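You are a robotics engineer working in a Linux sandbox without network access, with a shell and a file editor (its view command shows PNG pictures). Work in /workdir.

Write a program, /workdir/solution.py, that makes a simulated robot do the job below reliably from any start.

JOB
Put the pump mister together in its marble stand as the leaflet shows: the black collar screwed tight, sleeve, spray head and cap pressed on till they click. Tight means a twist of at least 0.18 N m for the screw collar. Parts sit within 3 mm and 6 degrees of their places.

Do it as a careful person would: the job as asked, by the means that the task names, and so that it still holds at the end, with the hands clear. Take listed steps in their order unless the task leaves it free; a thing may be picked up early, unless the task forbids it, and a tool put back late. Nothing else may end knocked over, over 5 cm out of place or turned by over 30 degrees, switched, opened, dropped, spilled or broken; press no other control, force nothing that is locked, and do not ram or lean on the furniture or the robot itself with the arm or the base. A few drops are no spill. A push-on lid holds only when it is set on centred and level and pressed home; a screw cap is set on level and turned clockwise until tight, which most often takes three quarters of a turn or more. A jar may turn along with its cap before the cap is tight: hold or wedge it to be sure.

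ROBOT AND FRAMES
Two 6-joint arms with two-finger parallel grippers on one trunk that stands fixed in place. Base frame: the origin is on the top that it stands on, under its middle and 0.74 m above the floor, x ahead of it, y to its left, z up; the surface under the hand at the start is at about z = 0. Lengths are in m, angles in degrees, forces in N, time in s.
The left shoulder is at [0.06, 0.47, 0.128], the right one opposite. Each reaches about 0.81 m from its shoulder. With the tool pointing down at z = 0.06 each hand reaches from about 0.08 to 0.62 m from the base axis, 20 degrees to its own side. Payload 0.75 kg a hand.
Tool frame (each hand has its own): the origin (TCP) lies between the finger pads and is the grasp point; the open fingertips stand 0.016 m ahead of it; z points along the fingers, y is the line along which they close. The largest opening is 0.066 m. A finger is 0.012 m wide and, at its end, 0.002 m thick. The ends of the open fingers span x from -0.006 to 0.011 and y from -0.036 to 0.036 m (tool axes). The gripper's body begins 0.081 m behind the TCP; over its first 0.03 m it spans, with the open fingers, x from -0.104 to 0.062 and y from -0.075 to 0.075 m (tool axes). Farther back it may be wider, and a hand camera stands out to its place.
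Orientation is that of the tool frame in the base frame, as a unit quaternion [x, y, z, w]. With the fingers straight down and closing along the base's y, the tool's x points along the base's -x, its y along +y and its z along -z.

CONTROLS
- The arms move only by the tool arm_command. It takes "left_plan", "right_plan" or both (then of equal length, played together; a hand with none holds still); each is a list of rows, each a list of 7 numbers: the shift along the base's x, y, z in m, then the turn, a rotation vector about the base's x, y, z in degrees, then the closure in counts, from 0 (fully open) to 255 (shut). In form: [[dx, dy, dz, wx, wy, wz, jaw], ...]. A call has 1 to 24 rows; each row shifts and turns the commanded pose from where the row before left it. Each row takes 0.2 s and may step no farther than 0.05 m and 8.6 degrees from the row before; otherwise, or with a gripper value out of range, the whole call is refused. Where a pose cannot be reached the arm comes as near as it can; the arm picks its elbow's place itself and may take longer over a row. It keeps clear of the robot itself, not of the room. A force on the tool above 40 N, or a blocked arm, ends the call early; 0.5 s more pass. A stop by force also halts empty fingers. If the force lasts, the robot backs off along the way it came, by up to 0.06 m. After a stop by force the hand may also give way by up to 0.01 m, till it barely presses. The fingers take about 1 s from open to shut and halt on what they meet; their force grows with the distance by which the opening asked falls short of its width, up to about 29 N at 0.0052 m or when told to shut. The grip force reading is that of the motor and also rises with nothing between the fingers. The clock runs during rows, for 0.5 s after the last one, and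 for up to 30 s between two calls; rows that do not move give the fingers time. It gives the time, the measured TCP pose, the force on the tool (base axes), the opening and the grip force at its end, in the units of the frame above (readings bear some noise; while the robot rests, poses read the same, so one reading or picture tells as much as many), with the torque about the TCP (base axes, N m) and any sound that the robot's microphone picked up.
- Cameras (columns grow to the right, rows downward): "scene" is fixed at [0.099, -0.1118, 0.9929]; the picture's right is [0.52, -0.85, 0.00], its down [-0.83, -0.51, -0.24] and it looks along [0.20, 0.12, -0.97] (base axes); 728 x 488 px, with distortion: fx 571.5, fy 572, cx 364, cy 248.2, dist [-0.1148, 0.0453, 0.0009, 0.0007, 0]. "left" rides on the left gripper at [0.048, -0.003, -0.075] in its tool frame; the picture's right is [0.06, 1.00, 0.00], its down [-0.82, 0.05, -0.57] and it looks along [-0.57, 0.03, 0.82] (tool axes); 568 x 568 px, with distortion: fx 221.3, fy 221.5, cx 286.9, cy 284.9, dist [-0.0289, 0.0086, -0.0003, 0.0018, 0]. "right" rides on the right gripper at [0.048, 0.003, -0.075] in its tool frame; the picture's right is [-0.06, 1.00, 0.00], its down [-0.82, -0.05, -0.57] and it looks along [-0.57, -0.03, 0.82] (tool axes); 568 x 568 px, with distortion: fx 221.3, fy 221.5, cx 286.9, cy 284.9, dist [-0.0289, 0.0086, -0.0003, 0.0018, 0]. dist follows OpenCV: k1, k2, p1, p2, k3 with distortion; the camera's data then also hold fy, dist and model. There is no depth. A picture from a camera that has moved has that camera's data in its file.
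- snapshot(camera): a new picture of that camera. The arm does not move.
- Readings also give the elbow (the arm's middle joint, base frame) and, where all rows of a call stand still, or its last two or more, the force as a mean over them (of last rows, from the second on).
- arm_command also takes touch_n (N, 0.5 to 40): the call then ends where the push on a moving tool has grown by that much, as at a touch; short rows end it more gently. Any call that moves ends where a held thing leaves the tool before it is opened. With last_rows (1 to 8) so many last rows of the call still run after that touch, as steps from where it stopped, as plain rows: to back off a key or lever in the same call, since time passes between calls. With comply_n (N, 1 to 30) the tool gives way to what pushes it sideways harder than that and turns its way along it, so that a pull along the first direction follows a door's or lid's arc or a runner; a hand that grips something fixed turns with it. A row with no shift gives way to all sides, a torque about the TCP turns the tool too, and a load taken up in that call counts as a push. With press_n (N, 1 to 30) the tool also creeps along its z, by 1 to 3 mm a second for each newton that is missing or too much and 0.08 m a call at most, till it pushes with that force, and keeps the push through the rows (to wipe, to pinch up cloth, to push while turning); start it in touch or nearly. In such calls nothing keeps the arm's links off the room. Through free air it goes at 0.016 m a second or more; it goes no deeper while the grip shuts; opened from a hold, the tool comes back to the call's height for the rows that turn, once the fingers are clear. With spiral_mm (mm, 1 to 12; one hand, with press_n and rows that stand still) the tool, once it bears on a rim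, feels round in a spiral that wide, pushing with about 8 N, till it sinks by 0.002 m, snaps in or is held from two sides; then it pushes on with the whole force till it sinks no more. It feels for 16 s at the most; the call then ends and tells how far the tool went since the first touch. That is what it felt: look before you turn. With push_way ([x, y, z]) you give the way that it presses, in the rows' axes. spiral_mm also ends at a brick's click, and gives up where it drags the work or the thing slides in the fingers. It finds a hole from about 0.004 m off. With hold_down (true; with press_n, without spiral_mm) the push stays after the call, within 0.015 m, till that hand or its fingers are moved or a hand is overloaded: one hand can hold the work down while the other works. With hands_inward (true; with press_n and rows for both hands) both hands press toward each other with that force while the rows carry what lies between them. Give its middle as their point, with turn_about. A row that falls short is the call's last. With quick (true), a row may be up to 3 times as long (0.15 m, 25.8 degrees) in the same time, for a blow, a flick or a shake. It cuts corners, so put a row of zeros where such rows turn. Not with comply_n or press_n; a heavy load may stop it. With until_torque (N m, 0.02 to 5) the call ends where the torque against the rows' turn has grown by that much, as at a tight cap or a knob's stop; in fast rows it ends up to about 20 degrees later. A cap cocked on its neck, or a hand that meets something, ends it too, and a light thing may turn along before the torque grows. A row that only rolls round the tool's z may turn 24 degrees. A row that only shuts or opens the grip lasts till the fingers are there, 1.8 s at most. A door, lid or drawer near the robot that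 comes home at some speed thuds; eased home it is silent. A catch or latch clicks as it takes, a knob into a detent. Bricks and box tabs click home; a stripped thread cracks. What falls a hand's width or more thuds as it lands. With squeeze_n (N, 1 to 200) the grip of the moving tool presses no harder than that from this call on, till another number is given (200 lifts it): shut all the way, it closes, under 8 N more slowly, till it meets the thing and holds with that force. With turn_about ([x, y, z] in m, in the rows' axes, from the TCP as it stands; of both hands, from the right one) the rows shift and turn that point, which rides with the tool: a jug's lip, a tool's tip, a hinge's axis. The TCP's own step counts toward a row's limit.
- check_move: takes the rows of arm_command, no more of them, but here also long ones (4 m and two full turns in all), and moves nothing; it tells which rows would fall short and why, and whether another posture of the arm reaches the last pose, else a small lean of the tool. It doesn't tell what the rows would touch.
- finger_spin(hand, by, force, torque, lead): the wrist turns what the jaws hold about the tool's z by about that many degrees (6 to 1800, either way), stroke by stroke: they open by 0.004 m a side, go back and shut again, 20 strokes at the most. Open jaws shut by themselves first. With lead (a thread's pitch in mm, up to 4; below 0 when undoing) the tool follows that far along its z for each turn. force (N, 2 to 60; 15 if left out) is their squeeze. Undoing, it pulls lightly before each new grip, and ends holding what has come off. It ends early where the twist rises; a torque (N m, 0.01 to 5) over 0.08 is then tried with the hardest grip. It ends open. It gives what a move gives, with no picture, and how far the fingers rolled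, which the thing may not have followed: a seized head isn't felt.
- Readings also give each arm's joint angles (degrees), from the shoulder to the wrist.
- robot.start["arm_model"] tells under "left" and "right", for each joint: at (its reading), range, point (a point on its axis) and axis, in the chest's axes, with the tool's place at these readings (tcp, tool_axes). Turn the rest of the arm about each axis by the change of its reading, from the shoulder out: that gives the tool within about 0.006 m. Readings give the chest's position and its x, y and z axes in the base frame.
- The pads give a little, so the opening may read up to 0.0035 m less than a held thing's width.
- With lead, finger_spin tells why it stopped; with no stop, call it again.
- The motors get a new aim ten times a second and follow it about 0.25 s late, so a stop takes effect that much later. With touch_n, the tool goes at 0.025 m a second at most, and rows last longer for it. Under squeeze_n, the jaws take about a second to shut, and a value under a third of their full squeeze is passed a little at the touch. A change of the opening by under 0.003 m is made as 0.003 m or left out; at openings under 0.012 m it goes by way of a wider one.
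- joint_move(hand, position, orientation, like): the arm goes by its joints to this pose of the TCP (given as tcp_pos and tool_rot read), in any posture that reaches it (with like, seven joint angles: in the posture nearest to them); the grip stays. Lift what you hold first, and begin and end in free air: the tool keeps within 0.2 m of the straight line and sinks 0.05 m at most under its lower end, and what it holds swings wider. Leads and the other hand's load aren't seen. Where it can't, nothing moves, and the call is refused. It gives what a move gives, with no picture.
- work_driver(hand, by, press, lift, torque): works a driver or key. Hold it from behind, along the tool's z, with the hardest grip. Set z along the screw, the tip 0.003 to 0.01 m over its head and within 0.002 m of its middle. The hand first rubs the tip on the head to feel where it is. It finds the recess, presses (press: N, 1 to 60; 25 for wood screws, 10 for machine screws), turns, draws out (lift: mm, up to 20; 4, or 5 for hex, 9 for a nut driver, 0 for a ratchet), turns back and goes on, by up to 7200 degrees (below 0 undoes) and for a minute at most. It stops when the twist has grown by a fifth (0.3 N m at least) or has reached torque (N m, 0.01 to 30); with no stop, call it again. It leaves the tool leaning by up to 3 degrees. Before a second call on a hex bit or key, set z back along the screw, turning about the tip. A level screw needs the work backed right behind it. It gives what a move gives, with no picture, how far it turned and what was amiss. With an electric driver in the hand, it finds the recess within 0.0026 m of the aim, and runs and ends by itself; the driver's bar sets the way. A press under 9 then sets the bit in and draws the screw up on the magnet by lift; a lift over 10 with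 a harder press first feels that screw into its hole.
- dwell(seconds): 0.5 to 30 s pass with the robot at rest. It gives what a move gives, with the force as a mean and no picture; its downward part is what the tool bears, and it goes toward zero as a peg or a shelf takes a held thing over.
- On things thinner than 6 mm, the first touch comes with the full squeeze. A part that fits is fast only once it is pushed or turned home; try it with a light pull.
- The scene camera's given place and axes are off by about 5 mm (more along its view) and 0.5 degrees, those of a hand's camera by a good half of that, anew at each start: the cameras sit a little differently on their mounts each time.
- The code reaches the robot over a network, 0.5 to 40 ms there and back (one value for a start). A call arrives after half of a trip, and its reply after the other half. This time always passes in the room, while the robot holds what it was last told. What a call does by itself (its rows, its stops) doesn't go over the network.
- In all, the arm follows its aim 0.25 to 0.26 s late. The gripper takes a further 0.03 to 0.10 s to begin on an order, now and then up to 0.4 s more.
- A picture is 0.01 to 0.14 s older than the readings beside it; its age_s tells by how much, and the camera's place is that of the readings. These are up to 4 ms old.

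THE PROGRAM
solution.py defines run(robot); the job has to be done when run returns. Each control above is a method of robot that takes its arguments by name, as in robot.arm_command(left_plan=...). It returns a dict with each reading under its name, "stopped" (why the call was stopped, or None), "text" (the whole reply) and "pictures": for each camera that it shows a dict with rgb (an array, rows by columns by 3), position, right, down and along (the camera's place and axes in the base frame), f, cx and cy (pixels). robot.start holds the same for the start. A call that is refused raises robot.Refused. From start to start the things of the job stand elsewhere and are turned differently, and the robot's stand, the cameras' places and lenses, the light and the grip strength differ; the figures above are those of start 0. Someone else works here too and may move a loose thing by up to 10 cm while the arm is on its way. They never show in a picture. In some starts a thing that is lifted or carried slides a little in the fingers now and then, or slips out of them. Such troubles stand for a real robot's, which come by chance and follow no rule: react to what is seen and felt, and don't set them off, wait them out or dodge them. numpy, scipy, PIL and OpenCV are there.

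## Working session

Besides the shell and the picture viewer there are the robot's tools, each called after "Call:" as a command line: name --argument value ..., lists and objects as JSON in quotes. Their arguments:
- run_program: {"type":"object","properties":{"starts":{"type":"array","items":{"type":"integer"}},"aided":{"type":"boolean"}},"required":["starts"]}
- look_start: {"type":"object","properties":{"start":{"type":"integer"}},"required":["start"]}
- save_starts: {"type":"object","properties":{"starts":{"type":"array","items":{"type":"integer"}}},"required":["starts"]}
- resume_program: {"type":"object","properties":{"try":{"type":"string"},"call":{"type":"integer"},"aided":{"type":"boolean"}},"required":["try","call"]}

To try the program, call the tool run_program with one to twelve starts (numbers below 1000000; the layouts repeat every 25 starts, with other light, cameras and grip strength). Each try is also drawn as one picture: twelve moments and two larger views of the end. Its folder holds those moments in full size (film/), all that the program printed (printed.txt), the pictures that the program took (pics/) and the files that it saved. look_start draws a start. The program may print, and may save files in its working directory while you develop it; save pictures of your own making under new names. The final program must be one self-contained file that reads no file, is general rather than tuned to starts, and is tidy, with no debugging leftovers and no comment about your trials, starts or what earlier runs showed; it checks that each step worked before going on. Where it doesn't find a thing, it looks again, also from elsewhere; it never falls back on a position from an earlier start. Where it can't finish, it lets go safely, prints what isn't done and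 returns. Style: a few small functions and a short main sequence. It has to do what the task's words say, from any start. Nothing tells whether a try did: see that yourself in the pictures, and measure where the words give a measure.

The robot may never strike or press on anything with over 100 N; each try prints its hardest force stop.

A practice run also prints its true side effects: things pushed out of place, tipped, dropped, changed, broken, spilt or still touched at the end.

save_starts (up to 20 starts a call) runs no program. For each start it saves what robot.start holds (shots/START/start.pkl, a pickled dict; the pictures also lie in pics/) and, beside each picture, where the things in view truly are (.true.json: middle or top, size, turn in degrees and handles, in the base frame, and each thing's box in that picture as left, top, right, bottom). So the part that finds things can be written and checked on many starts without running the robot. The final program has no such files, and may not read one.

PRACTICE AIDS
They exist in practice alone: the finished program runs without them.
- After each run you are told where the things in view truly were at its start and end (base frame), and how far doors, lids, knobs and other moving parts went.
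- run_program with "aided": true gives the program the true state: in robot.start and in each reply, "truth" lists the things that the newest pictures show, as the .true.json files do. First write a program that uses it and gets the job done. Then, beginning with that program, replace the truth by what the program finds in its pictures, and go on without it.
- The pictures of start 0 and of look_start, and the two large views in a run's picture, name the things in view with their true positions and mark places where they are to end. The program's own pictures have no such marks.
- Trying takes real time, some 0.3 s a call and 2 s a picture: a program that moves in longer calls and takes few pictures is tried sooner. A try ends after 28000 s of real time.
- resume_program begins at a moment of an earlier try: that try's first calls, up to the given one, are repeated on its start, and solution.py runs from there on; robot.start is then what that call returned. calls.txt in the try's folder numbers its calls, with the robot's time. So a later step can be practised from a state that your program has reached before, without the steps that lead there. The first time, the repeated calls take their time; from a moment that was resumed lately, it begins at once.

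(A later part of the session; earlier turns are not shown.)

```bash
cd /workdir; wc -l src/*.py; cat src/a_base.py src/b_arm.py
```

```text
   80 src/a_base.py
  190 src/b_arm.py
  108 src/c_view.py
  245 src/d_cell.py
   68 src/e_shape.py
  344 src/f_parts.py
  199 src/g_plan.py
  262 src/h_work.py
 1496 total
"""Puts the pump mister together in its marble stand.

The arms' readings are several degrees off, so the program first calibrates both arms
and all cameras against the work board. Each part is then found by its colour, measured
by its edges, picked up, measured again in the hand, set in its place and checked.
Lengths are in metres and angles in radians unless a name says otherwise.
"""
from dataclasses import dataclass, field

import cv2
import numpy as np
from numpy.linalg import inv, norm
from scipy.ndimage import gaussian_filter, gaussian_filter1d
from scipy.spatial import KDTree
from scipy.spatial.transform import Rotation

MM = 0.001
DEG = np.pi / 180
X, Y, Z = np.eye(3)


class Trouble(Exception):
    """A step did not work; the text says why."""


# ---------------------------------------------------------------- poses (4 x 4)

def pose(rotation, position=(0, 0, 0)):
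    result = np.zeros(np.broadcast_shapes(np.shape(rotation)[:-2], np.shape(position)[:-1]) + (4, 4))
    result[..., :3, :3], result[..., :3, 3], result[..., 3, 3] = rotation, position, 1
    return result


def shift(position):
    return pose(np.eye(3), position)


def turn(axis, angle):
    """Rotation about an axis through the origin; an array of angles gives a stack."""
    angle = np.asarray(angle, float)
    vectors = angle.reshape(-1, 1) * axis
    return pose(Rotation.from_rotvec(vectors).as_matrix().reshape(angle.shape + (3, 3)))


def nudge(twist):
    """Pose for a small shift and rotation vector."""
    return pose(Rotation.from_rotvec(twist[3:]).as_matrix(), twist[:3])


def difference(goal, start):
    """Shift and rotation vector, in base axes, that lead from one pose to another."""
    rotation = Rotation.from_matrix(goal[:3, :3] @ start[:3, :3].T)
    return np.r_[goal[:3, 3] - start[:3, 3], rotation.as_rotvec()]


def adjoint(frame):
    """Turns a twist in the frame's own axes into a twist about the base origin."""
    rotation, result = frame[:3, :3], np.zeros((6, 6))
    result[:3, :3] = result[3:, 3:] = rotation
    result[:3, 3:] = np.cross(frame[:3, 3], rotation.T).T
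    return result


def carry(frame, points):
    """Points given in a frame, or in each of a stack of frames, as seen from outside it."""
    origin = frame[:3, 3] if frame.ndim == 2 else frame[:, None, :3, 3]
    return points @ np.swapaxes(frame[..., :3, :3], -1, -2) + origin


def unit(vectors):
    return vectors / (norm(vectors, axis=-1, keepdims=True) + 1e-12)


def heading(vector):
    return np.arctan2(vector[1], vector[0])


def leaning(position, azimuth, tilt, roll=0.0):
    """Tool pose that points down, leans toward an azimuth and is rolled about itself."""
    return shift(position) @ turn(Z, azimuth) @ turn(Y, np.pi - tilt) @ turn(Z, roll)


# ---------------------------------------------------------------- arms

JOINT_LOW = np.array([-150, -70, 24, -110, 14, -168]) * DEG
JOINT_HIGH = np.array([150, 66, 165, 110, 120, 168]) * DEG
JOINT_FRICTION = np.array([0.1, 0.64, 0.48, 0.15, 0.16, 0.17]) * DEG
JOINT_SAG = np.array([0, -2.0, -1.3, -3.5, -3.5, 0]) * DEG   # per metre of lever
MAX_GAP = 0.066
TOUCH = 8.0         # upward force, N, beyond what the joints' friction feigns


def jaw_for(gap):
    return round(float(np.interp(gap, (0, 0.0099, 0.05, MAX_GAP), (255, 220, 60, 0))))


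class Arm:
    """One arm: its kinematics, its calibration and its friction-aware motion."""

    def __init__(self, robot, side):
        self.robot, self.side = robot, side
        model = robot.start["arm_model"][side]
        shoulder, elbow, wrist = np.array(model["point"])[[1, 3, 5]]
        upper = elbow - shoulder
        self.shoulder = shoulder + robot.start["chest position"]
        self.links = norm(upper), norm(wrist - elbow), norm(model["tcp"] - wrist)
        self.crank = np.arccos(upper[2] / norm(upper)) - model["at"][1] * DEG
        self.error = np.zeros(18)           # joint zeros, base place, camera mount
        self.jaw = self.slip = 0
        self.load = self.hold = None        # the part in the hand and its pose in the tool frame
        self.clicked = False
        self.read(robot.start)
        self.mount = inv(self.chain(self.q)[0]) @ camera_pose(robot.start["pictures"][side])
        self.command = self.q + self.sag(self.q)    # best estimate of the motors' aim

    def chain(self, q):
        """Nominal tool pose and the joints' twists for these joint angles."""
        upper, fore, hand = self.links
        crank = upper * np.array([np.sin(self.crank), 0, np.cos(self.crank)])
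        frame, twists = shift(self.shoulder), []
        for axis, angle, link in zip((Z, Y, Y, Z, Y, Z), q,
                                     (0 * Z, crank, fore * Z, 0 * Z, 0 * Z, hand * Z)):
            twists.append(adjoint(frame)[:, 3:] @ axis)
            frame = frame @ turn(axis, angle) @ shift(link)
        return frame, np.array(twists).T

    def unchain(self, tool):
        """Joint angles for nominal tool poses; out of reach, the arm comes out straight."""
        upper, fore, hand = self.links
        x, y, z = np.moveaxis(tool[..., :3, 3] - hand * tool[..., :3, 2] - self.shoulder, -1, 0)
        span, slope = np.sqrt(x * x + y * y + z * z), np.arctan2(np.hypot(x, y), z)
        rise = np.arccos(np.clip((upper ** 2 + span ** 2 - fore ** 2) / (2 * upper * span), -1, 1))
        fall = np.arccos(np.clip((fore ** 2 + span ** 2 - upper ** 2) / (2 * fore * span), -1, 1))
        waist, lift = np.arctan2(y, x), slope - rise - self.crank
        m = turn(Y, -slope - fall) @ turn(Z, -waist) @ tool
        return np.stack([waist, lift, slope + fall - lift, np.arctan2(m[..., 1, 2], m[..., 0, 2]),
                         np.arccos(np.clip(m[..., 2, 2], -1, 1)),
                         np.arctan2(m[..., 2, 1], -m[..., 2, 0])], -1)

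    def base(self):
        return shift(self.shoulder) @ nudge(self.error[6:12]) @ shift(-self.shoulder)

    def tool(self, q=None):
        """True tool pose, now or at the given joint readings."""
        return self.base() @ self.chain((self.q if q is None else q) + self.error[:6])[0]

    def joints(self, tool):
        """Joint readings at which the tool truly has this pose."""
        return self.unchain(inv(self.base()) @ tool) - self.error[:6]

    def slack(self, tools):
        """How far the joints stay inside their working range; negative if out of reach."""
        q = self.joints(tools)
        return np.minimum(q - JOINT_LOW, JOINT_HIGH - q).min(-1)

    def jacobian(self, q, point=None):
        tool, twists = self.chain(q)
        return adjoint(shift(-(tool[:3, 3] if point is None else point))) @ twists

    def sag(self, q):
        """Extra command that the hand's weight calls for."""
        middle = carry(self.chain(q)[0], np.array([-0.02, 0, -0.1]))
        return -JOINT_SAG * self.jacobian(q, middle)[2]

    def read(self, reply):
        self.reply = reply
        rotation = Rotation.from_quat(reply[self.side + "_tool_rot"]).as_matrix()
        self.q = self.unchain(pose(rotation, reply[self.side + "_tcp_pos"]))
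        self.gap = reply[self.side + "_finger_gap"]
        self.push, self.twist = reply[self.side + "_ft_force"][2], reply[self.side + "_ft_torque"][2]
        self.clicked |= "snap" in reply.get("heard", "")
        if self.load:
            self.load.pose = self.tool() @ self.hold

    def rows(self, command, pace):
        """Rows that take the commanded pose along a straight line to a new command."""
        start, end = self.chain(self.command)[0], self.chain(command)[0]
        line = end[:3, 3] - start[:3, 3]
        swing = np.abs(command - self.command).sum()
        count = int(max(norm(line) / pace, swing / (pace / 0.045 * 14 * DEG))) + 1
        while True:
            path = [self.chain(q)[0] for q in np.linspace(self.command, command, count + 1)]
            turns = [difference(b, a)[3:] / DEG for a, b in zip(path, path[1:])]
            if max(map(norm, turns)) < 8.4:
                self.command = command
                return [[*line / count, *w, self.jaw] for w in turns]
            count += 1

    def play(self, rows, **options):
        """Play rows; returns False if a stop that the options ask for ends them early."""
        for first in range(0, len(rows), 24):
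            plan = np.array(rows[first:first + 24], float).tolist()
            self.read(self.robot.arm_command(**{self.side + "_plan": plan}, **options))
            stop = self.reply["stopped"]
            if stop:
                self.command = self.q + self.sag(self.q)
            if self.load and self.gap < 0.4 * self.load.width:
                lost, self.load = self.load, None
                raise Trouble(f"the {lost.name} slipped out of the fingers")
            if stop and not options:
                raise Trouble(f"the {self.side} arm was {stop}")
            if stop:
                return False
        return True

    def rest(self, count=1):
        return [[0, 0, 0, 0, 0, 0, self.jaw]] * count

    def lead(self, q, start):
        """The command that brings the joints from one reading to another."""
        return q + self.sag(q) + JOINT_FRICTION * np.clip((q - start) / (0.04 * DEG), -1, 1)

    def learn(self, before):
        """Update the estimate of the command from where the joints came to rest in free air."""
        free = self.q + self.sag(self.q)
        possible = np.clip(self.command, free - 1.3 * JOINT_FRICTION, free + 1.3 * JOINT_FRICTION)
        moved = np.abs(self.q - before) > 0.15 * DEG
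        self.command = possible + 0.6 * moved * (self.lead(self.q, before) - possible)
        self.slip = self.command[0] - self.q[0]

    def move(self, *tools, pace=0.045, settle=2):
        """Move through true tool poses in free air."""
        rows, q = [], self.q
        for tool in tools:
            before, q = q, self.joints(tool)
            rows += self.rows(self.lead(q, before), pace)
        self.play(rows + self.rest(settle))
        self.learn(before)

    def step_down(self, tool, point, drop):
        """One step down that steers a point of the hand over its place at this tool pose."""
        miss = difference(tool @ shift(point), self.tool() @ shift(point))
        miss = np.r_[0.7 * np.clip(miss[:2], -3 * MM, 3 * MM), -drop, 0.4 * miss[3:]]
        step = np.linalg.solve(self.jacobian(self.q, carry(self.chain(self.q)[0], point)), miss)
        if abs(step[0]) > 0.015 * DEG:      # take up the play of the waist's friction
            step[0] += np.sign(step[0]) * max(JOINT_FRICTION[0] - np.sign(step[0]) * self.slip, 0)
        before = self.q[0]
        self.play(self.rows(self.command + step, 0.004) + self.rest())
        self.slip = np.clip(self.slip + step[0] - self.q[0] + before, -JOINT_FRICTION[0], JOINT_FRICTION[0])

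    def sink(self, tool, point, height, stride=10 * MM, drag=0):
        """Come down step by step to a height over a tool pose; returns False at a touch."""
        for _ in range(50):
            level = carry(self.tool(), point)[2]
            way = level - carry(tool, point)[2] - height
            if way < 0.6 * MM:
                return True
            drop = np.clip(0.5 * way, min(way, 2 * MM), stride)
            self.step_down(tool, point, drop)
            if self.push > TOUCH + drag and level - carry(self.tool(), point)[2] < drop / 2:
                break
        return False

    def relax(self):
        """End a push: the stop at the first change of force sets the aim back to the tool."""
        rise = np.linalg.solve(self.jacobian(self.q), np.r_[8 * MM * Z, 0, 0, 0])
        self.play(self.rows(self.command + rise, 2 * MM), touch_n=1)

    def rise(self, height):
        """Go straight up."""
        start = self.tool()
        self.move(*(shift(Z * h) @ start for h in np.linspace(0, height, 6)[1:]), pace=0.012)

    def roll(self, angle, **options):
        return self.play(self.rows(self.command + np.r_[0, 0, 0, 0, 0, angle], 0.045), **options)

    def grip(self, gap):
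        """Open or shut the fingers to this gap and wait for them."""
        self.jaw = jaw_for(gap)
        self.play(self.rest(3))
```

```bash
cd /workdir; cat src/c_view.py src/d_cell.py
```

```text
# ---------------------------------------------------------------- pictures

def camera_pose(picture):
    axes = np.c_[picture["right"], picture["down"], picture["along"]]
    return pose(Rotation.from_matrix(axes).as_matrix(), picture["position"])


class View:
    """One picture, the pose of the camera that took it and where both hands were."""

    def __init__(self, picture, arm=None, arms=()):
        self.arm, self.given = arm, camera_pose(picture)
        self.focal = np.array([picture["f"], picture.get("fy", picture["f"])])
        self.centre = np.array([picture["cx"], picture["cy"]])
        self.lens = np.array(picture.get("dist", np.zeros(5)), float)
        self.rgb = cv2.GaussianBlur(picture["rgb"].astype(np.float32), (0, 0), 0.7)
        self.light = self.rgb.mean(2)
        self.warmth = (self.rgb[..., 0] - self.rgb[..., 2]) / (self.light + 25)
        self.size = np.array(self.light.shape[::-1])
        self.grey = np.full(3, np.median(self.light))   # the board's colour in this picture
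        self.hidden = np.zeros(self.light.shape, np.uint8)
        self.hands = {each: (each.q, each.gap) for each in arms}
        self.sightings = []
        self.place(self.given)
        if arm:
            self.hands[arm] = arm.unchain(self.given @ inv(arm.mount)), arm.gap

    def place(self, camera):
        self.camera, self.eye = camera, camera[:3, 3]

    def project(self, points):
        """Pixels of base-frame points; points far outside the view land at (-1000, -1000)."""
        local = (points - self.eye) @ self.camera[:3, :3]
        ahead = local[..., 2] > 0.35 * norm(local, axis=-1)
        x, y = np.moveaxis(local[..., :2] / np.where(ahead, local[..., 2], 1)[..., None], -1, 0)
        k1, k2, p1, p2, k3 = self.lens
        r2 = x * x + y * y
        radial = 1 + r2 * (k1 + r2 * (k2 + r2 * k3))
        flat = np.stack([x * radial + 2 * p1 * x * y + p2 * (r2 + 2 * x * x),
                         y * radial + 2 * p2 * x * y + p1 * (r2 + 2 * y * y)], -1)
        return np.where(ahead[..., None], flat * self.focal + self.centre, -1000.0)

    def inside(self, pixels, margin=4):
        return ((pixels >= margin) & (pixels < self.size - margin - 1)).all(-1)

    def sees(self, pixels):
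        """Which pixels lie in the picture and not on a gripper."""
        spots = np.clip(pixels.round().astype(int), 0, self.size - 1)
        return self.inside(pixels) & (self.hidden[spots[..., 1], spots[..., 0]] == 0)

    def tint(self, rgb):
        """Redness, yellowness and brightness of colours, each zero for the board's grey."""
        red, green, blue = np.moveaxis(np.log(rgb / self.grey + 0.03), -1, 0)
        return red - green, green - blue, (red + green + blue) / 3

    def across(self, points, outward, along):
        """Pixels of edge points, and unit steps across the edge toward its outer side."""
        pixels = self.project(points)
        tangent = unit(self.project(points + 1e-5 * along) - pixels)
        normal = np.c_[tangent[:, 1], -tangent[:, 0]]
        side = ((self.project(points + 1e-5 * outward) - pixels) * normal).sum(1)
        return pixels, normal * np.where(side < 0, -1, 1)[:, None]

    def leverage(self, points, normals):
        """How far edge points move across their edge for a twist about the base origin."""
        pixels = self.project(points)
        slope = np.stack([((self.project(points + 1e-5 * axis) - pixels) * normals).sum(1)
                          for axis in (X, Y, Z)], 1) / 1e-5
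        return np.c_[slope, np.cross(points, slope)]


def sample(image, pixels):
    grid = pixels.astype(np.float32)
    return cv2.remap(image, grid[..., 0], grid[..., 1], cv2.INTER_LINEAR,
                     borderMode=cv2.BORDER_REPLICATE)


def profiles(image, pixels, normals, reach):
    """Offsets along each normal, the image's slope there, and its values before and behind."""
    offsets = np.arange(-reach - 3, reach + 3.01, 0.5)
    line = pixels[:, None] + normals[:, None] * offsets[:, None]
    aside = normals[:, None, ::-1] * (1.0, -1.0)
    values = sum(sample(image, line + k * aside) for k in (-1, 0, 1)) / 3
    slope = 2 * gaussian_filter1d(values, 1.3, axis=1, order=1)
    return offsets[5:-5], slope[:, 5:-5], values[:, 1:-9], values[:, 9:-1]


def peaks(offsets, strength, favour=1.0):
    """Place and worth of each row's best peak; near and favoured ones are preferred."""
    middle, worth = strength[:, 1:-1], (strength * favour)[:, 1:-1]
    worth = worth * ((middle >= strength[:, :-2]) & (middle >= strength[:, 2:]))
    near = np.exp(-0.6 * (offsets[1:-1] / offsets[-1]) ** 2)
    rows, best = np.arange(len(strength)), np.argmax(worth * near, 1)
    low, top, high = (strength[rows, best + k] for k in range(3))
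    fine = np.clip(0.5 * (low - high) / np.minimum(low - 2 * top + high, -1e-9), -1, 1)
    return offsets[best + 1] + 0.5 * fine, worth[rows, best]


def robust_step(design, miss, prior, offset, reach, trust=1.0):
    """Least-squares step that ignores stray edges, and the weight that each edge got."""
    step = np.zeros(design.shape[1])
    for scale in np.geomspace(max(reach / 2, 0.8), max(reach / 8, 0.8), 6):
        weight = 1 / (1 + ((miss - design @ step) / scale) ** 2) ** 2
        weighted = design.T * weight * trust / (1.5 * scale) ** 2
        step = np.linalg.solve(weighted @ design + prior, weighted @ miss - prior @ offset)
    return step, weight


# ---------------------------------------------------------------- the work cell

BOARD_SIZE = np.array([0.289, 0.459, 0.012])
STAND_SIZE = np.array([0.12, 0.12, 0.036])
POCKET_SIZE = np.array([0.045, 0.045, 0.036])
# Outline of a finger's tip in the tool frame, with y counted from the pad outward.
FINGERTIP = np.array([[15.2, 17.1, -18.5], [8.5, 0.2, 16.9],
                      [-1.6, 0.0, 16.3], [-21.3, 5.5, -36.9]]) * MM
FINGER_ROOT = np.array([[16.1, 35.9, -30.4], [25, 6.9, -45], [13, 52, -42],
                        [21.5, 6.3, -60.8], [-20, 8.2, -71], [-5, 36, -71]]) * MM
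ARM_DOUBT = np.r_[np.array([1.5, 1, 1, 4, 2, 4]) * DEG, [5 * MM] * 3, [0.6 * DEG] * 3,
                  [3 * MM] * 3, [0.3 * DEG] * 3]
SCENE_DOUBT = np.r_[[6 * MM] * 3, [0.6 * DEG] * 3]
PLACE_DOUBT = np.array([20 * MM, 20 * MM, 4 * DEG])
PLANAR = [0, 1, 5]


def rim_of_box(size, count, corner):
    """Points on the top edges of a box that stands on the origin, with outward normals."""
    outward = np.repeat([X, Y, -X, -Y], count, 0)
    along = np.cross(Z, outward)
    spread = np.tile(np.linspace(-1, 1, count), 4)[:, None]
    return outward * size / 2 + along * (size / 2 - corner) * spread + Z * size, outward, along


def finger_edges(gap):
    """Points on the outline of both fingertips, with outward normals and directions."""
    points, outward, along = [], [], []
    for side in (-1, 1):
        corners = (FINGERTIP + Y * gap / 2) * (1, side, 1)
        for k, share, out in ((0, np.linspace(0, 0.85, 10), X), (1, np.linspace(0.2, 0.8, 4), -side * Y),
                              (2, np.linspace(0.06, 1, 14), -side * Y)):
            way = corners[k + 1] - corners[k]
            points += list(corners[k] + share[:, None] * way)
            outward += [out] * len(share)
            along += [unit(way)] * len(share)
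    return np.array(points), np.array(outward), np.array(along)


class Cell:
    """The robot, the board and the stand, all calibrated against each other."""

    def __init__(self, robot):
        self.robot = robot
        self.arms = self.left, self.right = Arm(robot, "left"), Arm(robot, "right")
        self.error = np.zeros(48)           # both arms, scene camera, board, stand
        self.left.error, self.right.error = self.error[:18], self.error[18:36]
        self.doubt = np.r_[ARM_DOUBT, ARM_DOUBT, SCENE_DOUBT, PLACE_DOUBT, PLACE_DOUBT]
        self.guess = {}                     # first estimates of the board's and stand's poses
        self.tours, self.known = 0, False   # surveys made, and whether the last one still holds
        self.parts = make_parts()
        self.pump = self.parts[2]
        self.stand, self.holder = Part("stand", STAND, black), Part("holder", HOLDER)

    def other(self, arm):
        return self.right if arm is self.left else self.left

    def obstacles(self, skip=None):
        return [thing for thing in (self.stand, self.holder, *self.parts)
                if thing is not skip and thing.pose is not None]

    def todo(self):
        return [part for part in self.parts if not part.done]

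    def work(self):
        """The stand and what has been put together in it so far."""
        return [self.stand] + [part for part in self.parts if part.done]

    def fixture(self, name):
        """Pose of the middle of the underside of the board or the stand."""
        twist = np.zeros(6)
        twist[PLANAR] = self.error[42:45] if name == "board" else self.error[45:48]
        return self.guess[name] @ nudge(twist)

    def look(self, arm=None):
        """A new view from a hand's camera, or from the scene camera."""
        name = arm.side if arm else "scene"
        view = View(self.robot.snapshot(camera=name)["pictures"][name], arm, self.arms)
        self.aim(view)
        self.cover(view)
        if self.guess:
            self.balance(view)
        return view

    def aim(self, view):
        """Give a view its true camera pose; returns that pose's slope along the errors."""
        slope, arm = np.zeros((6, 48)), view.arm
        if not arm:
            view.place(view.given @ nudge(self.error[36:42]))
            slope[:, 36:42] = adjoint(view.camera)
            return slope
        nominal, twists = arm.chain(view.hands[arm][0] + arm.error[:6])
        view.tool = arm.base() @ nominal
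        view.place(view.tool @ arm.mount @ nudge(arm.error[12:]))
        first = 0 if arm is self.left else 18
        slope[:, first:first + 18] = np.c_[twists, adjoint(shift(arm.shoulder)), adjoint(view.camera)]
        return slope

    def cover(self, view):
        """Mark the pixels of a view that show a finger or the camera's own gripper."""
        mask = np.zeros_like(view.hidden)
        mask[int(0.83 * len(mask)):] = bool(view.arm)
        for arm, (q, gap) in view.hands.items():
            for side in (-1, 1):
                corners = (np.r_[FINGERTIP, FINGER_ROOT] + Y * gap / 2) * (1, side, 1)
                pixels = view.project(carry(arm.tool(q), corners)).round().astype(np.int32)
                pixels = pixels[pixels[:, 0] != -1000]
                if len(pixels):
                    cv2.fillConvexPoly(mask, cv2.convexHull(pixels), 1)
        view.hidden = cv2.dilate(mask, np.ones((5, 5)))

    def balance(self, view):
        """Take a view's white balance and exposure from the bare board."""
        spots = (np.mgrid[-9:10, -9:10, 20:21].T.reshape(-1, 3) / 20) * BOARD_SIZE
        pixels = view.project(carry(self.fixture("board"), spots[norm(spots, axis=1) > 0.1]))
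        seen = view.sees(pixels)
        if seen.sum() > 12:
            view.grey = np.median(sample(view.rgb, pixels[None])[0, seen], 0)

    def frame(self, name, view):
        return view.tool if name == "fingers" else self.fixture(name)

    def sight(self, view, name, reach):
        """Find the edges of the board, the stand or the fingers near where they should be."""
        frame = self.frame(name, view)
        if name == "fingers":
            model, image, least = finger_edges(view.hands[view.arm][1]), view.light, 4
        elif name == "board":
            model, image, least = rim_of_box(BOARD_SIZE, 50, 15 * MM), view.warmth, 0.03
        else:
            model, image, least = rim_of_box(STAND_SIZE, 20, 12 * MM), view.light, 2.5
        points, outward, along = carry(frame, model[0]), *(m @ frame[:3, :3].T for m in model[1:])
        pixels, normals = view.across(points, outward, along)
        offset, strength = peaks(*profiles(image, pixels, normals, reach)[:2])
        found = pixels + normals * offset[:, None]
        good = (view.inside if name == "fingers" else view.sees)(found) & (strength > least)
        if name == "stand":
            good &= ((view.eye - points) * outward).sum(1) < -2 * MM
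        view.sightings.append((name, model[0][good], found[good], normals[good]))

    def equations(self, view):
        """Slopes along the errors, and misses in pixels, of all that a view has sighted."""
        slope = self.aim(view)
        for name, local, found, normals in view.sightings:
            frame, motion = self.frame(name, view), -slope
            if name == "fingers":
                motion[:, np.arange(48) % 18 < 12] = 0
            else:
                first = 42 if name == "board" else 45
                motion[:, first:first + 3] = adjoint(frame)[:, PLANAR]
            points = carry(frame, local)
            yield (view.leverage(points, normals) @ motion,
                   ((found - view.project(points)) * normals).sum(1))

    def calibrate(self, views, reaches, names=("board", "stand", "fingers")):
        """Fit all errors to the views, searching for their edges ever more closely."""
        for reach in reaches:
            for view in views:
                self.aim(view)
                self.cover(view)
                view.sightings = []
                for name in names:
                    if name != "fingers" or view.arm:
                        self.sight(view, name, reach)
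            design, miss = map(np.concatenate, zip(*(
                pair for view in views for pair in self.equations(view))))
            self.error += robust_step(design, miss, np.diag(self.doubt ** -2), self.error, reach)[0]
        for view in views:
            self.aim(view)
            self.balance(view)


def from_above(views, grid, feature):
    """A picture feature averaged over the views at these points; zero where none sees them."""
    total, count = np.zeros((2,) + grid.shape[:-1])
    for view in views:
        pixels = view.project(grid)
        seen = view.sees(pixels)
        values = sample(feature(view), pixels)
        low, high = np.percentile(values[seen], (3, 60)) if seen.any() else (0, 1)
        total += seen * (np.clip((values - low) / (high - low + 1e-6), 0, 1) - 0.5)
        count += seen
    return total / np.maximum(count, 1)


def search_rectangle(views, size, middle, span, yaws, feature):
    """Rough pose of a rectangle inside which a picture feature is lower than around it."""
    steps = np.arange(-125, 126) * 4 * MM
    offsets = steps[:, None, None] * X + steps[:, None] * Y
    image, best = from_above(views, middle + Z * size + offsets, feature), (-np.inf,)
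    for yaw in yaws:
        local = offsets @ turn(Z, yaw)[:3, :3]
        outside = (np.abs(local) - size / 2)[..., :2].max(-1)
        outer, inner = np.abs(outside - 0.01) < 0.01, np.abs(outside + 0.03) < 0.03
        score = cv2.filter2D(image, -1, outer / outer.sum() - inner / inner.sum())
        score[(np.abs(local) > span)[..., :2].any(-1)] = -np.inf
        spot = np.unravel_index(score.argmax(), score.shape)
        if score[spot] > best[0]:
            best = score[spot], shift(middle + offsets[spot]) @ turn(Z, yaw)
    return best[1]


# Viewpoints of the right hand (x, y, z, lean and roll in degrees); the left's mirror them.
SURVEY = ((0.20, -0.30, 0.22, 0, 0), (0.36, -0.27, 0.20, 0, -50), (0.43, -0.14, 0.21, 12, -110),
          (0.34, -0.10, 0.19, 0, -30), (0.32, -0.02, 0.19, 35, 0), (0.33, -0.08, 0.20, 0, 65),
          (0.22, -0.03, 0.21, 10, 110), (0.17, -0.13, 0.21, 0, 25))
FARTHER = ((0.12, -0.42, 0.22, 0, 0), (0.42, -0.40, 0.21, 0, 0), (0.46, -0.27, 0.21, 12, 60))
PARKED = (0.17, -0.33, 0.23, 0, 0)


def viewpoint(arm, x, y, z, lean, roll):
    side = 1 if arm.side == "right" else -1
    position = np.array([x, y * side, z])
    return leaning(position, heading(position - arm.shoulder), lean * DEG, roll * side * DEG)


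def survey(cell):
    """Views of the board from many sides, others on each tour."""
    views, spots = [], np.array(FARTHER + SURVEY if cell.tours else SURVEY)
    spots[:, 4] += 25 * np.sin(2.4 * cell.tours)
    cell.tours += 1
    cell.left.move(viewpoint(cell.left, *PARKED), settle=0)
    for arm in (cell.right, cell.left):
        for spot in spots:
            arm.move(viewpoint(arm, *spot))
            views.append(cell.look(arm))
        arm.move(viewpoint(arm, *PARKED), settle=0)
    return views


def find_fixtures(cell, views):
    """Find the board and the stand, and calibrate the arms and cameras against them."""
    views = views + [cell.look()]
    board = search_rectangle(views, BOARD_SIZE, 0.35 * X, 0.2, np.arange(-90, 90, 3) * DEG,
                             lambda view: view.warmth)
    cell.guess["board"], cell.error[42:] = board, 0
    cell.calibrate(views, (30, 30, 20, 12, 8, 4), ("board", "fingers"))
    stand, filled = cell.fixture("board") @ shift(Z * BOARD_SIZE), len(cell.work()) > 1
    for size, span in ((STAND_SIZE, (BOARD_SIZE - STAND_SIZE) / 2), (POCKET_SIZE, 0.04)):
        stand = search_rectangle(views, size, stand[:3, 3], span, [heading(stand[:3, 0])],
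                                 lambda view: view.light * (1 - filled * teal(*view.tint(view.rgb))))
    cell.guess["stand"] = stand
    cell.calibrate(views, (8, 4, 3, 3))
```

```bash
cd /workdir; cat src/e_shape.py src/f_parts.py
```

```text
# ---------------------------------------------------------------- shapes and their edges

def section(height, width, corner=None, count=48):
    """Points round a circle, or round a square with rounded corners, and their normals."""
    outward = turn(Z, (np.arange(count) + 0.5) * 2 * np.pi / count)[:, :3, 0]
    corner = width if corner is None else corner
    points = (width - corner) * np.clip(2.2 * outward, -1, 1) + corner * outward + height * Z
    return points, outward


class Shape:
    """A solid of stacked sections, each given as height, half width and corner radius in mm."""

    def __init__(self, outline, holes=()):
        self.outline = np.array([(*row, row[1])[:3] for row in outline]) * MM
        self.height, self.radius = np.ptp(self.outline[:, 0]), self.outline[:, 1].max()
        self.square = bool((self.outline[:, 1] > self.outline[:, 2]).any())
        heights, widths = self.outline.T[:2]
        levels = np.linspace(heights[0], heights[-1])
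        self.middle = Z * np.average(levels, weights=np.interp(levels, heights, widths) ** 2)
        # Tilt and height of the middle when it stands, stands on its head and lies.
        tilts = np.arange(60, 120.1, 0.5)[:, None] * DEG
        depths = (widths * np.sin(tilts) + (self.middle[2] - heights) * np.cos(tilts)).max(1)
        self.rests = [(0, self.middle[2] - heights[0]), (np.pi, heights[-1] - self.middle[2]),
                      (tilts[depths.argmin(), 0], depths.min())]
        rings = [section(*row) for row in self.outline] + [section(*np.array(row) * MM) for row in holes]
        self.points, self.outward = map(np.concatenate, zip(*rings))
        self.along = np.concatenate([unit(np.roll(p, -1, 0) - np.roll(p, 1, 0)) for p, _ in rings])
        self.hole = np.arange(len(self.points)) >= 48 * len(outline)
        walls = [section(*row) for low, high in zip(self.outline, self.outline[1:])
                 if abs(high[1] - low[1]) < (high[0] - low[0]) / 4
                 for row in np.linspace(low, high, int((high[0] - low[0]) / (1.5 * MM)))[1:-1]]
        self.walls = np.array(walls).swapaxes(0, 1)

    def resting(self, spot, yaw, rest):
        """The pose in which it rests in one of its three ways, with its middle over a spot."""
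        tilt, height = self.rests[rest]
        return shift(spot + Z * height) @ turn(Z, yaw) @ turn(Y, tilt) @ shift(-self.middle)

    def distance(self, points):
        """Roughly how far points in the shape's own frame lie outside it."""
        heights, z = self.outline[:, 0], points[..., 2]
        width, corner = (np.interp(z, heights, self.outline[:, k]) for k in (1, 2))
        beyond = np.maximum(np.abs(points[..., :2]) - (width - corner)[..., None], 0)
        return np.maximum(norm(beyond, axis=-1) - corner, np.maximum(heights[0] - z, z - heights[-1]))

    def crosses(self, starts, rays):
        """Which rays, in the shape's own frame, pass through it ahead of their start."""
        size = norm([self.height / 2, 1.42 * self.radius])
        closest = ((Z * (self.outline[0, 0] + self.height / 2) - starts) * rays).sum(1)
        lengths = np.maximum(closest[:, None] + np.linspace(-size, size, 40), 1.5 * MM)
        return (self.distance(starts[:, None] + lengths[..., None] * rays[:, None]) < -0.15 * MM).any(1)

    def edges(self, eye):
        """Rims and sides seen from a point: places, normals, directions, and which are outline."""
        points, outward = self.walls
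        rays = points - eye
        bearing = np.arctan2(np.cross(-eye, rays)[..., 2], rays[..., :2] @ -eye[:2])
        pick = np.tile(np.arange(len(points)), 2), np.r_[bearing.argmin(1), bearing.argmax(1)]
        points, outward = np.r_[self.points, points[pick]], np.r_[self.outward, outward[pick]]
        along = np.r_[self.along, np.tile(Z, (len(pick[0]), 1))]
        hole = np.r_[self.hole, np.zeros(len(pick[0]), bool)]
        rays = unit(eye - points)
        seen = ~self.crosses(points, rays)
        outline = ~self.crosses(points + 0.8 * MM * outward - 0.1 * rays, rays) & ~hole
        return points[seen], outward[seen], along[seen], outline[seen], hole[seen]


# ---------------------------------------------------------------- the parts

ANY_EDGE = 0.12     # what an edge is worth if it lacks the colour sought; with that colour, 1 more


def ramp(value, low, high):
    return np.clip((value - low) / (high - low), 0, 1)


def teal(red, yellow, light):
    return ramp(0.55 * yellow - red, 0.05, 0.2)


def orange(red, yellow, light):
    return ramp(red, 0.3, 0.45) * ramp(yellow, 0.2, 0.35)


def gold(red, yellow, light):
    return ramp(yellow - 1.5 * red, 0.03, 0.12) * ramp(yellow, 0.25, 0.35)


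def pink(red, yellow, light):
    return ramp(red - yellow, 0.12, 0.28) * ramp(yellow, 0.3, 0.2)


def black(red, yellow, light):
    return ramp(light, -0.35, -0.65) * ramp(np.hypot(red, yellow), 0.35, 0.2)


def white(red, yellow, light):
    """In the shade it may pass for the board's grey, but never for the bush's hole."""
    chroma = np.hypot(red, yellow)
    hole = np.maximum(ramp(light, -0.7, -0.9), ramp(red, 0.3, 0.45))
    return ramp(light, 0.1, 0.26) * ramp(chroma, 0.2, 0.1) - ANY_EDGE * hole


@dataclass(eq=False)
class Part:
    name: str
    shape: Shape
    colour: object = None
    grip: float = 0             # height on the part at which the pads hold it, mm
    bite: float = 0             # how far the fingertips reach past that point, mm
    seat: float = 0             # height of its foot over the stand's foot when in place, mm
    entry: float = 0            # how far above its seat it begins to pass the work, mm
    inside: float = 0           # how far above its seat it is past all that it can catch on, mm
    fastening: str = ""         # "screw" or "snap"
    drag: float = 0             # friction on its way in, N
    sway: float = 0.7           # how far it may turn between the pads, degrees
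    pose: np.ndarray = None     # of the middle of its foot; None while it is not known
    fast: bool = False          # it has clicked or come tight
    done: bool = False
    failed: list = field(default_factory=list)      # arm and pitch of each grasp that went wrong

    @property
    def centre(self):
        return carry(self.pose, self.shape.middle)

    @property
    def width(self):
        return 2 * np.interp(self.grip * MM, *self.shape.outline.T[:2])

    @property
    def hang(self):
        """How far it may come to hang below the pads if it slides and swings in the hand."""
        return np.hypot(self.grip * MM, self.shape.radius) + 12 * MM


def make_parts():
    """The mister's parts in the leaflet's order."""
    return [
        Part("bottle", Shape([(0, 21.9, 4.5), (70.3, 21.9, 4.5), (72, 20.4, 3), (74.5, 10.9), (87, 10.9)], [(87, 8.4)]),
             teal, grip=47, bite=12, seat=13, entry=23, inside=6, sway=1.5),
        Part("neck bush", Shape([(0, 6.5), (9, 7.5), (9, 11.3), (16, 11.3)], [(14.8, 5)]),
             orange, grip=13, bite=3.5, seat=91, entry=9, inside=6.5),
        Part("pump", Shape([(0, 1.9), (58, 1.9), (63, 4.6), (81.5, 4.6), (81.5, 10), (88.5, 10),
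                            (88.5, 2.7), (104, 2.7)]),
             white, grip=98.5, bite=6, seat=27, entry=80, inside=8, sway=3),
        Part("collar", Shape([(0, 14.3), (30, 14.3)], [(0, 12), (30, 4.1)]),
             black, grip=21, bite=9, seat=87.5, entry=43.5, inside=13, fastening="screw"),
        Part("sleeve", Shape([(0, 19.9), (4, 19.9), (4, 16.2), (36, 16.2)], [(0, 15), (36, 8.75)]),
             gold, grip=18, bite=10, seat=85, entry=46, inside=12, fastening="snap"),
        Part("spray head", Shape([(0, 7.2), (15.3, 7.2), (16, 6.5)], [(0.4, 3.3)]),
             pink, grip=11, bite=3.5, seat=122.3, entry=8.7, inside=4, fastening="snap", drag=5.5),
        Part("cap", Shape([(0, 20), (56.6, 20)], [(0, 17)]),
             white, grip=34, bite=12, seat=89, entry=49.5, inside=12, fastening="snap"),
    ]


STAND = Shape([(0, 60, 8), (36, 60, 8)], [(35.5, 23, 1)])
# The holder and what it leaves to be seen of the pump, both measured from the pump's foot.
HOLDER = Shape([(-6, 15, 2), (80, 15, 2)])
PUMP_TOP = Shape([(81.5, 10), (88.5, 10), (88.5, 2.7), (104, 2.7)])


# ---------------------------------------------------------------- measuring by edges

# How far a fit may shift (mm) and turn (degrees) a thing along and about its pivot's axes.
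ANYWHERE = np.array([8, 8, 8, 10, 10, 10])
RESTING = np.array([4, 4, 0.2, 0.2, 0.2, 5])
ON_WORK = np.array([0.5, 0.5, 4, 0.3, 0.3, 0.3])
SHIFTED = np.array([1.5, 1.5, 0.5, 0.01, 0.01, 0.7])


def match_edges(cell, part, view, reach):
    """For each visible edge: slopes along a twist, miss in pixels, weight, clearness, outline or not."""
    local, outward, along, outline, hole = part.shape.edges(carry(inv(part.pose), view.eye))
    points, rotation = carry(part.pose, local), part.pose[:3, :3]
    pixels, normals = view.across(points, outward @ rotation.T, along @ rotation.T)
    seen = view.sees(pixels) & ~blocked(cell, points, view.eye, part) & (outline | (reach < 5))
    if not seen.any():
        return np.zeros((0, 6)), *np.zeros((4, 0))
    offsets, slope, inner, outer = profiles(view.rgb, pixels[seen], normals[seen], reach)
    own, beyond = part.colour(*view.tint(inner)), part.colour(*view.tint(outer))
    favour = np.where(outline[seen, None], own * (1 - 0.7 * beyond), np.maximum(own, beyond))
    favour = np.where(hole[seen, None], beyond * (slope.sum(-1) > 0), favour)
    miss, worth = peaks(offsets, norm(slope, axis=-1) / view.grey.mean(), favour + ANY_EDGE)
    weight = np.minimum(0.12 / norm(points[seen] - view.eye, axis=1) * part.shape.radius / 0.015, 1)
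    return view.leverage(points[seen], normals[seen]), miss, weight, ramp(worth, 0.004, 0.02), outline[seen]


def blocked(cell, points, eye, part=None):
    """Which points lie behind some other thing as seen from the eye."""
    result = np.zeros(len(points), bool)
    for other in cell.obstacles(part):
        frame = inv(other.pose)
        starts = carry(frame, points)
        result |= other.shape.crosses(starts, unit(carry(frame, eye) - starts))
    return result


def fit(cell, parts, views, reaches, doubt=ANYWHERE, pivot=None):
    """Move parts as one till their edges match the views.

    Returns the share of the edges that were found, and the evidence for this pose.
    """
    pivot = shift(parts[-1].centre) if pivot is None else pivot
    firsts = [part.pose for part in parts]
    # Blur makes things look fatter or thinner, so each view's outline may be off as a whole.
    prior = np.diag(np.r_[doubt * np.repeat([MM, DEG], 3), np.full(len(views), 0.6)] ** -2)
    twist = np.zeros(len(prior))
    for reach in reaches:
        edges = [match_edges(cell, part, view, reach) for view in views for part in parts]
        which = np.repeat(np.arange(len(edges)) // len(parts), [len(each[1]) for each in edges])
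        design, miss, weight, clear, outline = map(np.concatenate, zip(*edges))
        design = np.c_[design @ adjoint(pivot), np.eye(len(views))[which] * outline[:, None]]
        step, _ = robust_step(design, miss, prior, twist, reach, weight * clear)
        twist[:6] += step[:6]
        for part, first in zip(parts, firsts):
            part.pose = pivot @ nudge(twist[:6]) @ inv(pivot) @ first
    found = weight @ (clear * ramp(np.abs(miss - design @ step), 1.3, 0.7))
    return found / (weight.sum() + 3), found - 0.5 * weight.sum()


# ---------------------------------------------------------------- finding

def blobs(cell, part, views, count=6):
    """Places at which the views agree on a patch of the part's colour and size."""
    shape = part.shape
    grid = np.mgrid[0.02:0.6:0.005, -0.5:0.42:0.005, 0.008:0.17:0.011].transpose(3, 1, 2, 0)
    total, seeing = np.zeros((2,) + grid.shape[:-1])
    for view in views:
        pixels = view.project(grid)
        own = part.colour(*view.tint(view.rgb)).astype(np.float32)
        seen = view.sees(pixels)
        total += seen * sample(own, pixels.reshape(-1, *pixels.shape[2:])).reshape(seen.shape)
        seeing += seen
    vote, size = total / (seeing + 0.5), shape.radius / 0.005
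    score = (gaussian_filter(vote, (0, size / 3, size / 3))
             - gaussian_filter(vote, (0, 1.5 * size, 1.5 * size)))
    behind = carry(inv(cell.fixture("board")), grid)[..., 0] > BOARD_SIZE[0] / 2 + 5 * MM
    top = 0.02 + (2 * shape.radius if part is cell.pump else shape.outline[-1, 0])
    floating = (grid[..., 2] > top) & (norm((grid - cell.stand.pose[:3, 3])[..., :2], axis=-1) > 0.08)
    barred = behind | floating | (clearance(cell, grid, part) < 3 * MM)
    vote[barred] = score[barred] = 0
    span = np.clip(0.6 * shape.height, 1.2 * shape.radius, 2.4 * shape.radius)
    for _ in range(count):
        best = np.unravel_index(score.argmax(), score.shape)
        if score[best] < 0.1:
            break
        spot, mass = grid[best], np.maximum(vote - 0.7 * vote[best], 0)
        for _ in range(3):
            near = norm(grid - spot, axis=-1) < span
            spot = np.average(grid[near], 0, mass[near] + 1e-9)
        yield spot
        score[norm((grid - grid[best])[..., :2], axis=-1) < span + 0.02] = 0


def rest_poses(cell, part, spot):
    """The ways in which a part may stand or lie at a spot."""
    shape, floor = part.shape, floor_under(cell, spot)
    if shape is PUMP_TOP:
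        return [shift(spot - Z * height * MM) for height in (84, 90)]
    spot = np.r_[spot[:2], floor]
    if part is cell.pump:
        return [shape.resting(spot, yaw, 2) for yaw in np.arange(0, 360, 12) * DEG]
    upright = np.arange(4 if shape.square else 1) * np.pi / 8
    return ([shape.resting(spot, yaw, rest) for yaw in upright for rest in (0, 1)]
            + [shape.resting(spot, yaw, 2) for yaw in np.arange(0, 360, 30) * DEG])


def odd_poses(cell, part, spot):
    """The ways in which a part may lean on other things at a spot."""
    return [shift(spot) @ turn(Z, yaw) @ turn(Y, tilt) @ turn(Z, spin) @ shift(-part.shape.middle)
            for tilt in np.arange(0, 181, 30) * DEG
            for yaw in np.linspace(0, 2 * np.pi, int(12 * np.sin(tilt)) + 1, endpoint=False)
            for spin in np.arange(3 if part.shape.square else 1) * 30 * DEG]


def floor_under(cell, spot):
    """Height of the table, the board or the stand under a point."""
    floor = 0
    for name, size in (("board", BOARD_SIZE), ("stand", STAND_SIZE)):
        if (np.abs(carry(inv(cell.fixture(name)), spot)[:2]) < size[:2] / 2).all():
            floor += size[2]
    return floor


def nearest_views(cell, part, views, spot, count):
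    """The views that show a spot best."""
    probes = spot + part.shape.radius * np.r_[np.eye(3), -np.eye(3)[:2], [0 * Z]]
    def worth(view):
        clear = view.sees(view.project(probes)) & ~blocked(cell, probes, view.eye, part)
        return clear.mean() ** 2 / norm(view.eye - spot)
    return sorted(views, key=worth)[-count:]


def possible(cell, part):
    """Whether a part is in a socket, or else clear of the table and of the other things."""
    points = carry(part.pose, part.shape.points)
    return depth(cell, part, part.pose) or min(points[:, 2].min(), distance_to_things(cell, points, part).min()) > -0.006


def choose_pose(cell, part, views, poses, *freedom):
    """Fit each of these poses; returns share, evidence and pose of the most convincing."""
    for reaches in ((10, 6, 3), (5, 3, 2, 2)):
        trials = [(0, -np.inf, None)]
        for part.pose in poses:
            share, evidence = fit(cell, [part], views, reaches, *freedom)
            if freedom or possible(cell, part):
                trials.append((share, evidence, part.pose))
        trials.sort(key=lambda trial: -trial[1])
        poses = [trial[2] for trial in trials[:-1][:3]]
    part.pose = trials[0][2]
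    return trials[0]


def search(cell, part, views, *guessers):
    """Look for a part in these views; its pose stays None if it isn't there."""
    best, spots = (0.5, 0, None), list(blobs(cell, part, views))
    for guesser, count in zip(guessers, (6, 2)):
        for spot in spots[:count]:
            if best[0] < 0.7:
                near = nearest_views(cell, part, views, spot, 4)
                best = max(best, choose_pose(cell, part, near, guesser(cell, part, spot)),
                           key=lambda trial: trial[0])
        if best[0] > 0.58:
            break
    part.pose = None if best[2] is None else settled(cell, part, best[2])


def settled(cell, part, at):
    """A measured pose, set exactly on its support if it nearly rests there."""
    shape, centre = part.shape, carry(at, part.shape.middle)
    tilt, azimuth = np.arccos(np.clip(at[2, 2], -1, 1)), heading(at[:3, 2])
    spin = heading((turn(Y, -tilt) @ turn(Z, -azimuth) @ at)[:3, 0]) if shape.square else 0
    for (rest, height), tolerance in zip(shape.rests, (10, 10, 4)):
        if abs(tilt - rest) < tolerance * DEG:
            tilt, height = rest, height + floor_under(cell, centre)
            if abs(centre[2] - height) < 3 * MM:
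                centre[2] = height
    return shift(centre) @ turn(Z, azimuth) @ turn(Y, tilt) @ turn(Z, spin) @ shift(-shape.middle)


def place_of(cell, part):
    return cell.stand.pose @ shift(Z * part.seat * MM)


def over_seat(cell, part):
    """How far a part is above its seat, in mm; infinite unless it is in line with it."""
    offset = carry(inv(place_of(cell, part)), part.pose[:3, 3]) / MM
    return offset[2] if norm(offset[:2]) < 9 and part.pose[2, 2] > 0.98 else np.inf


def match_work(cell, views, reaches, doubt):
    """Move the work from where it was surveyed to where these views show it, if they do."""
    cell.stand.pose = cell.fixture("stand")
    for part in cell.work()[1:]:
        part.pose = place_of(cell, part)
    return fit(cell, cell.work(), views, reaches, doubt)[0] > 0.4


def check_seat(cell, part, views):
    """Look for a part on the work; it is done if it is on its seat, and fast if it has to be."""
    known = part.pose
    poses = [shift(Z * height * MM) @ place_of(cell, part) for height in (0, 0.6 * part.inside)]
    if choose_pose(cell, part, views, poses, ON_WORK)[0] < 0.45:
        part.pose = known
    elif abs(over_seat(cell, part)) < (2.5 * part.fast if part.fastening else 5):
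        part.pose, part.done = place_of(cell, part), True
    return part.done


def find_work(cell, views):
    """Find the stand, where it was or else anew, and see how far the mister has got."""
    for anew in (not cell.guess, True):
        if anew:
            find_fixtures(cell, views)
        near = nearest_views(cell, cell.stand, views, cell.fixture("stand")[:3, 3] + Z * STAND_SIZE, 6)
        if match_work(cell, near, (15, 10, 6, 4, 2, 2), RESTING):
            x, y, _ = cell.stand.pose[:3, 3]
            cell.guess["stand"] = shift([x, y, BOARD_SIZE[2]]) @ turn(Z, heading(cell.stand.pose[:3, 0]))
            cell.error[45:] = 0
            return check_seat(cell, cell.todo()[0], near)
    raise Trouble("the stand is not to be seen")


def find_holder(cell, views):
    """Look for the pump standing in its holder, which shows where that is, too."""
    top, known = Part("pump", PUMP_TOP, white), cell.holder.pose
    cell.holder.pose = None
    search(cell, top, views, rest_poses)
    if top.pose is not None and top.pose[2, 3] < BOARD_SIZE[2] + 0.015:
        known = cell.pump.pose = pose(cell.fixture("board")[:3, :3], top.pose[:3, 3])
    cell.holder.pose = known


def find_parts(cell):
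    """Survey the table and find all that is still loose, where it was last or elsewhere."""
    views = survey(cell)
    find_work(cell, views)
    for part in cell.todo():
        if part.pose is not None:
            near = nearest_views(cell, part, views, part.centre, 4)
            if fit(cell, [part], near, (6, 4, 2, 2), RESTING)[0] < 0.55:
                part.pose = None
    if cell.pump.pose is None:
        find_holder(cell, views)
    for part in cell.todo():
        if part.pose is None:
            search(cell, part, views, rest_poses, odd_poses)
    cell.known = True
```

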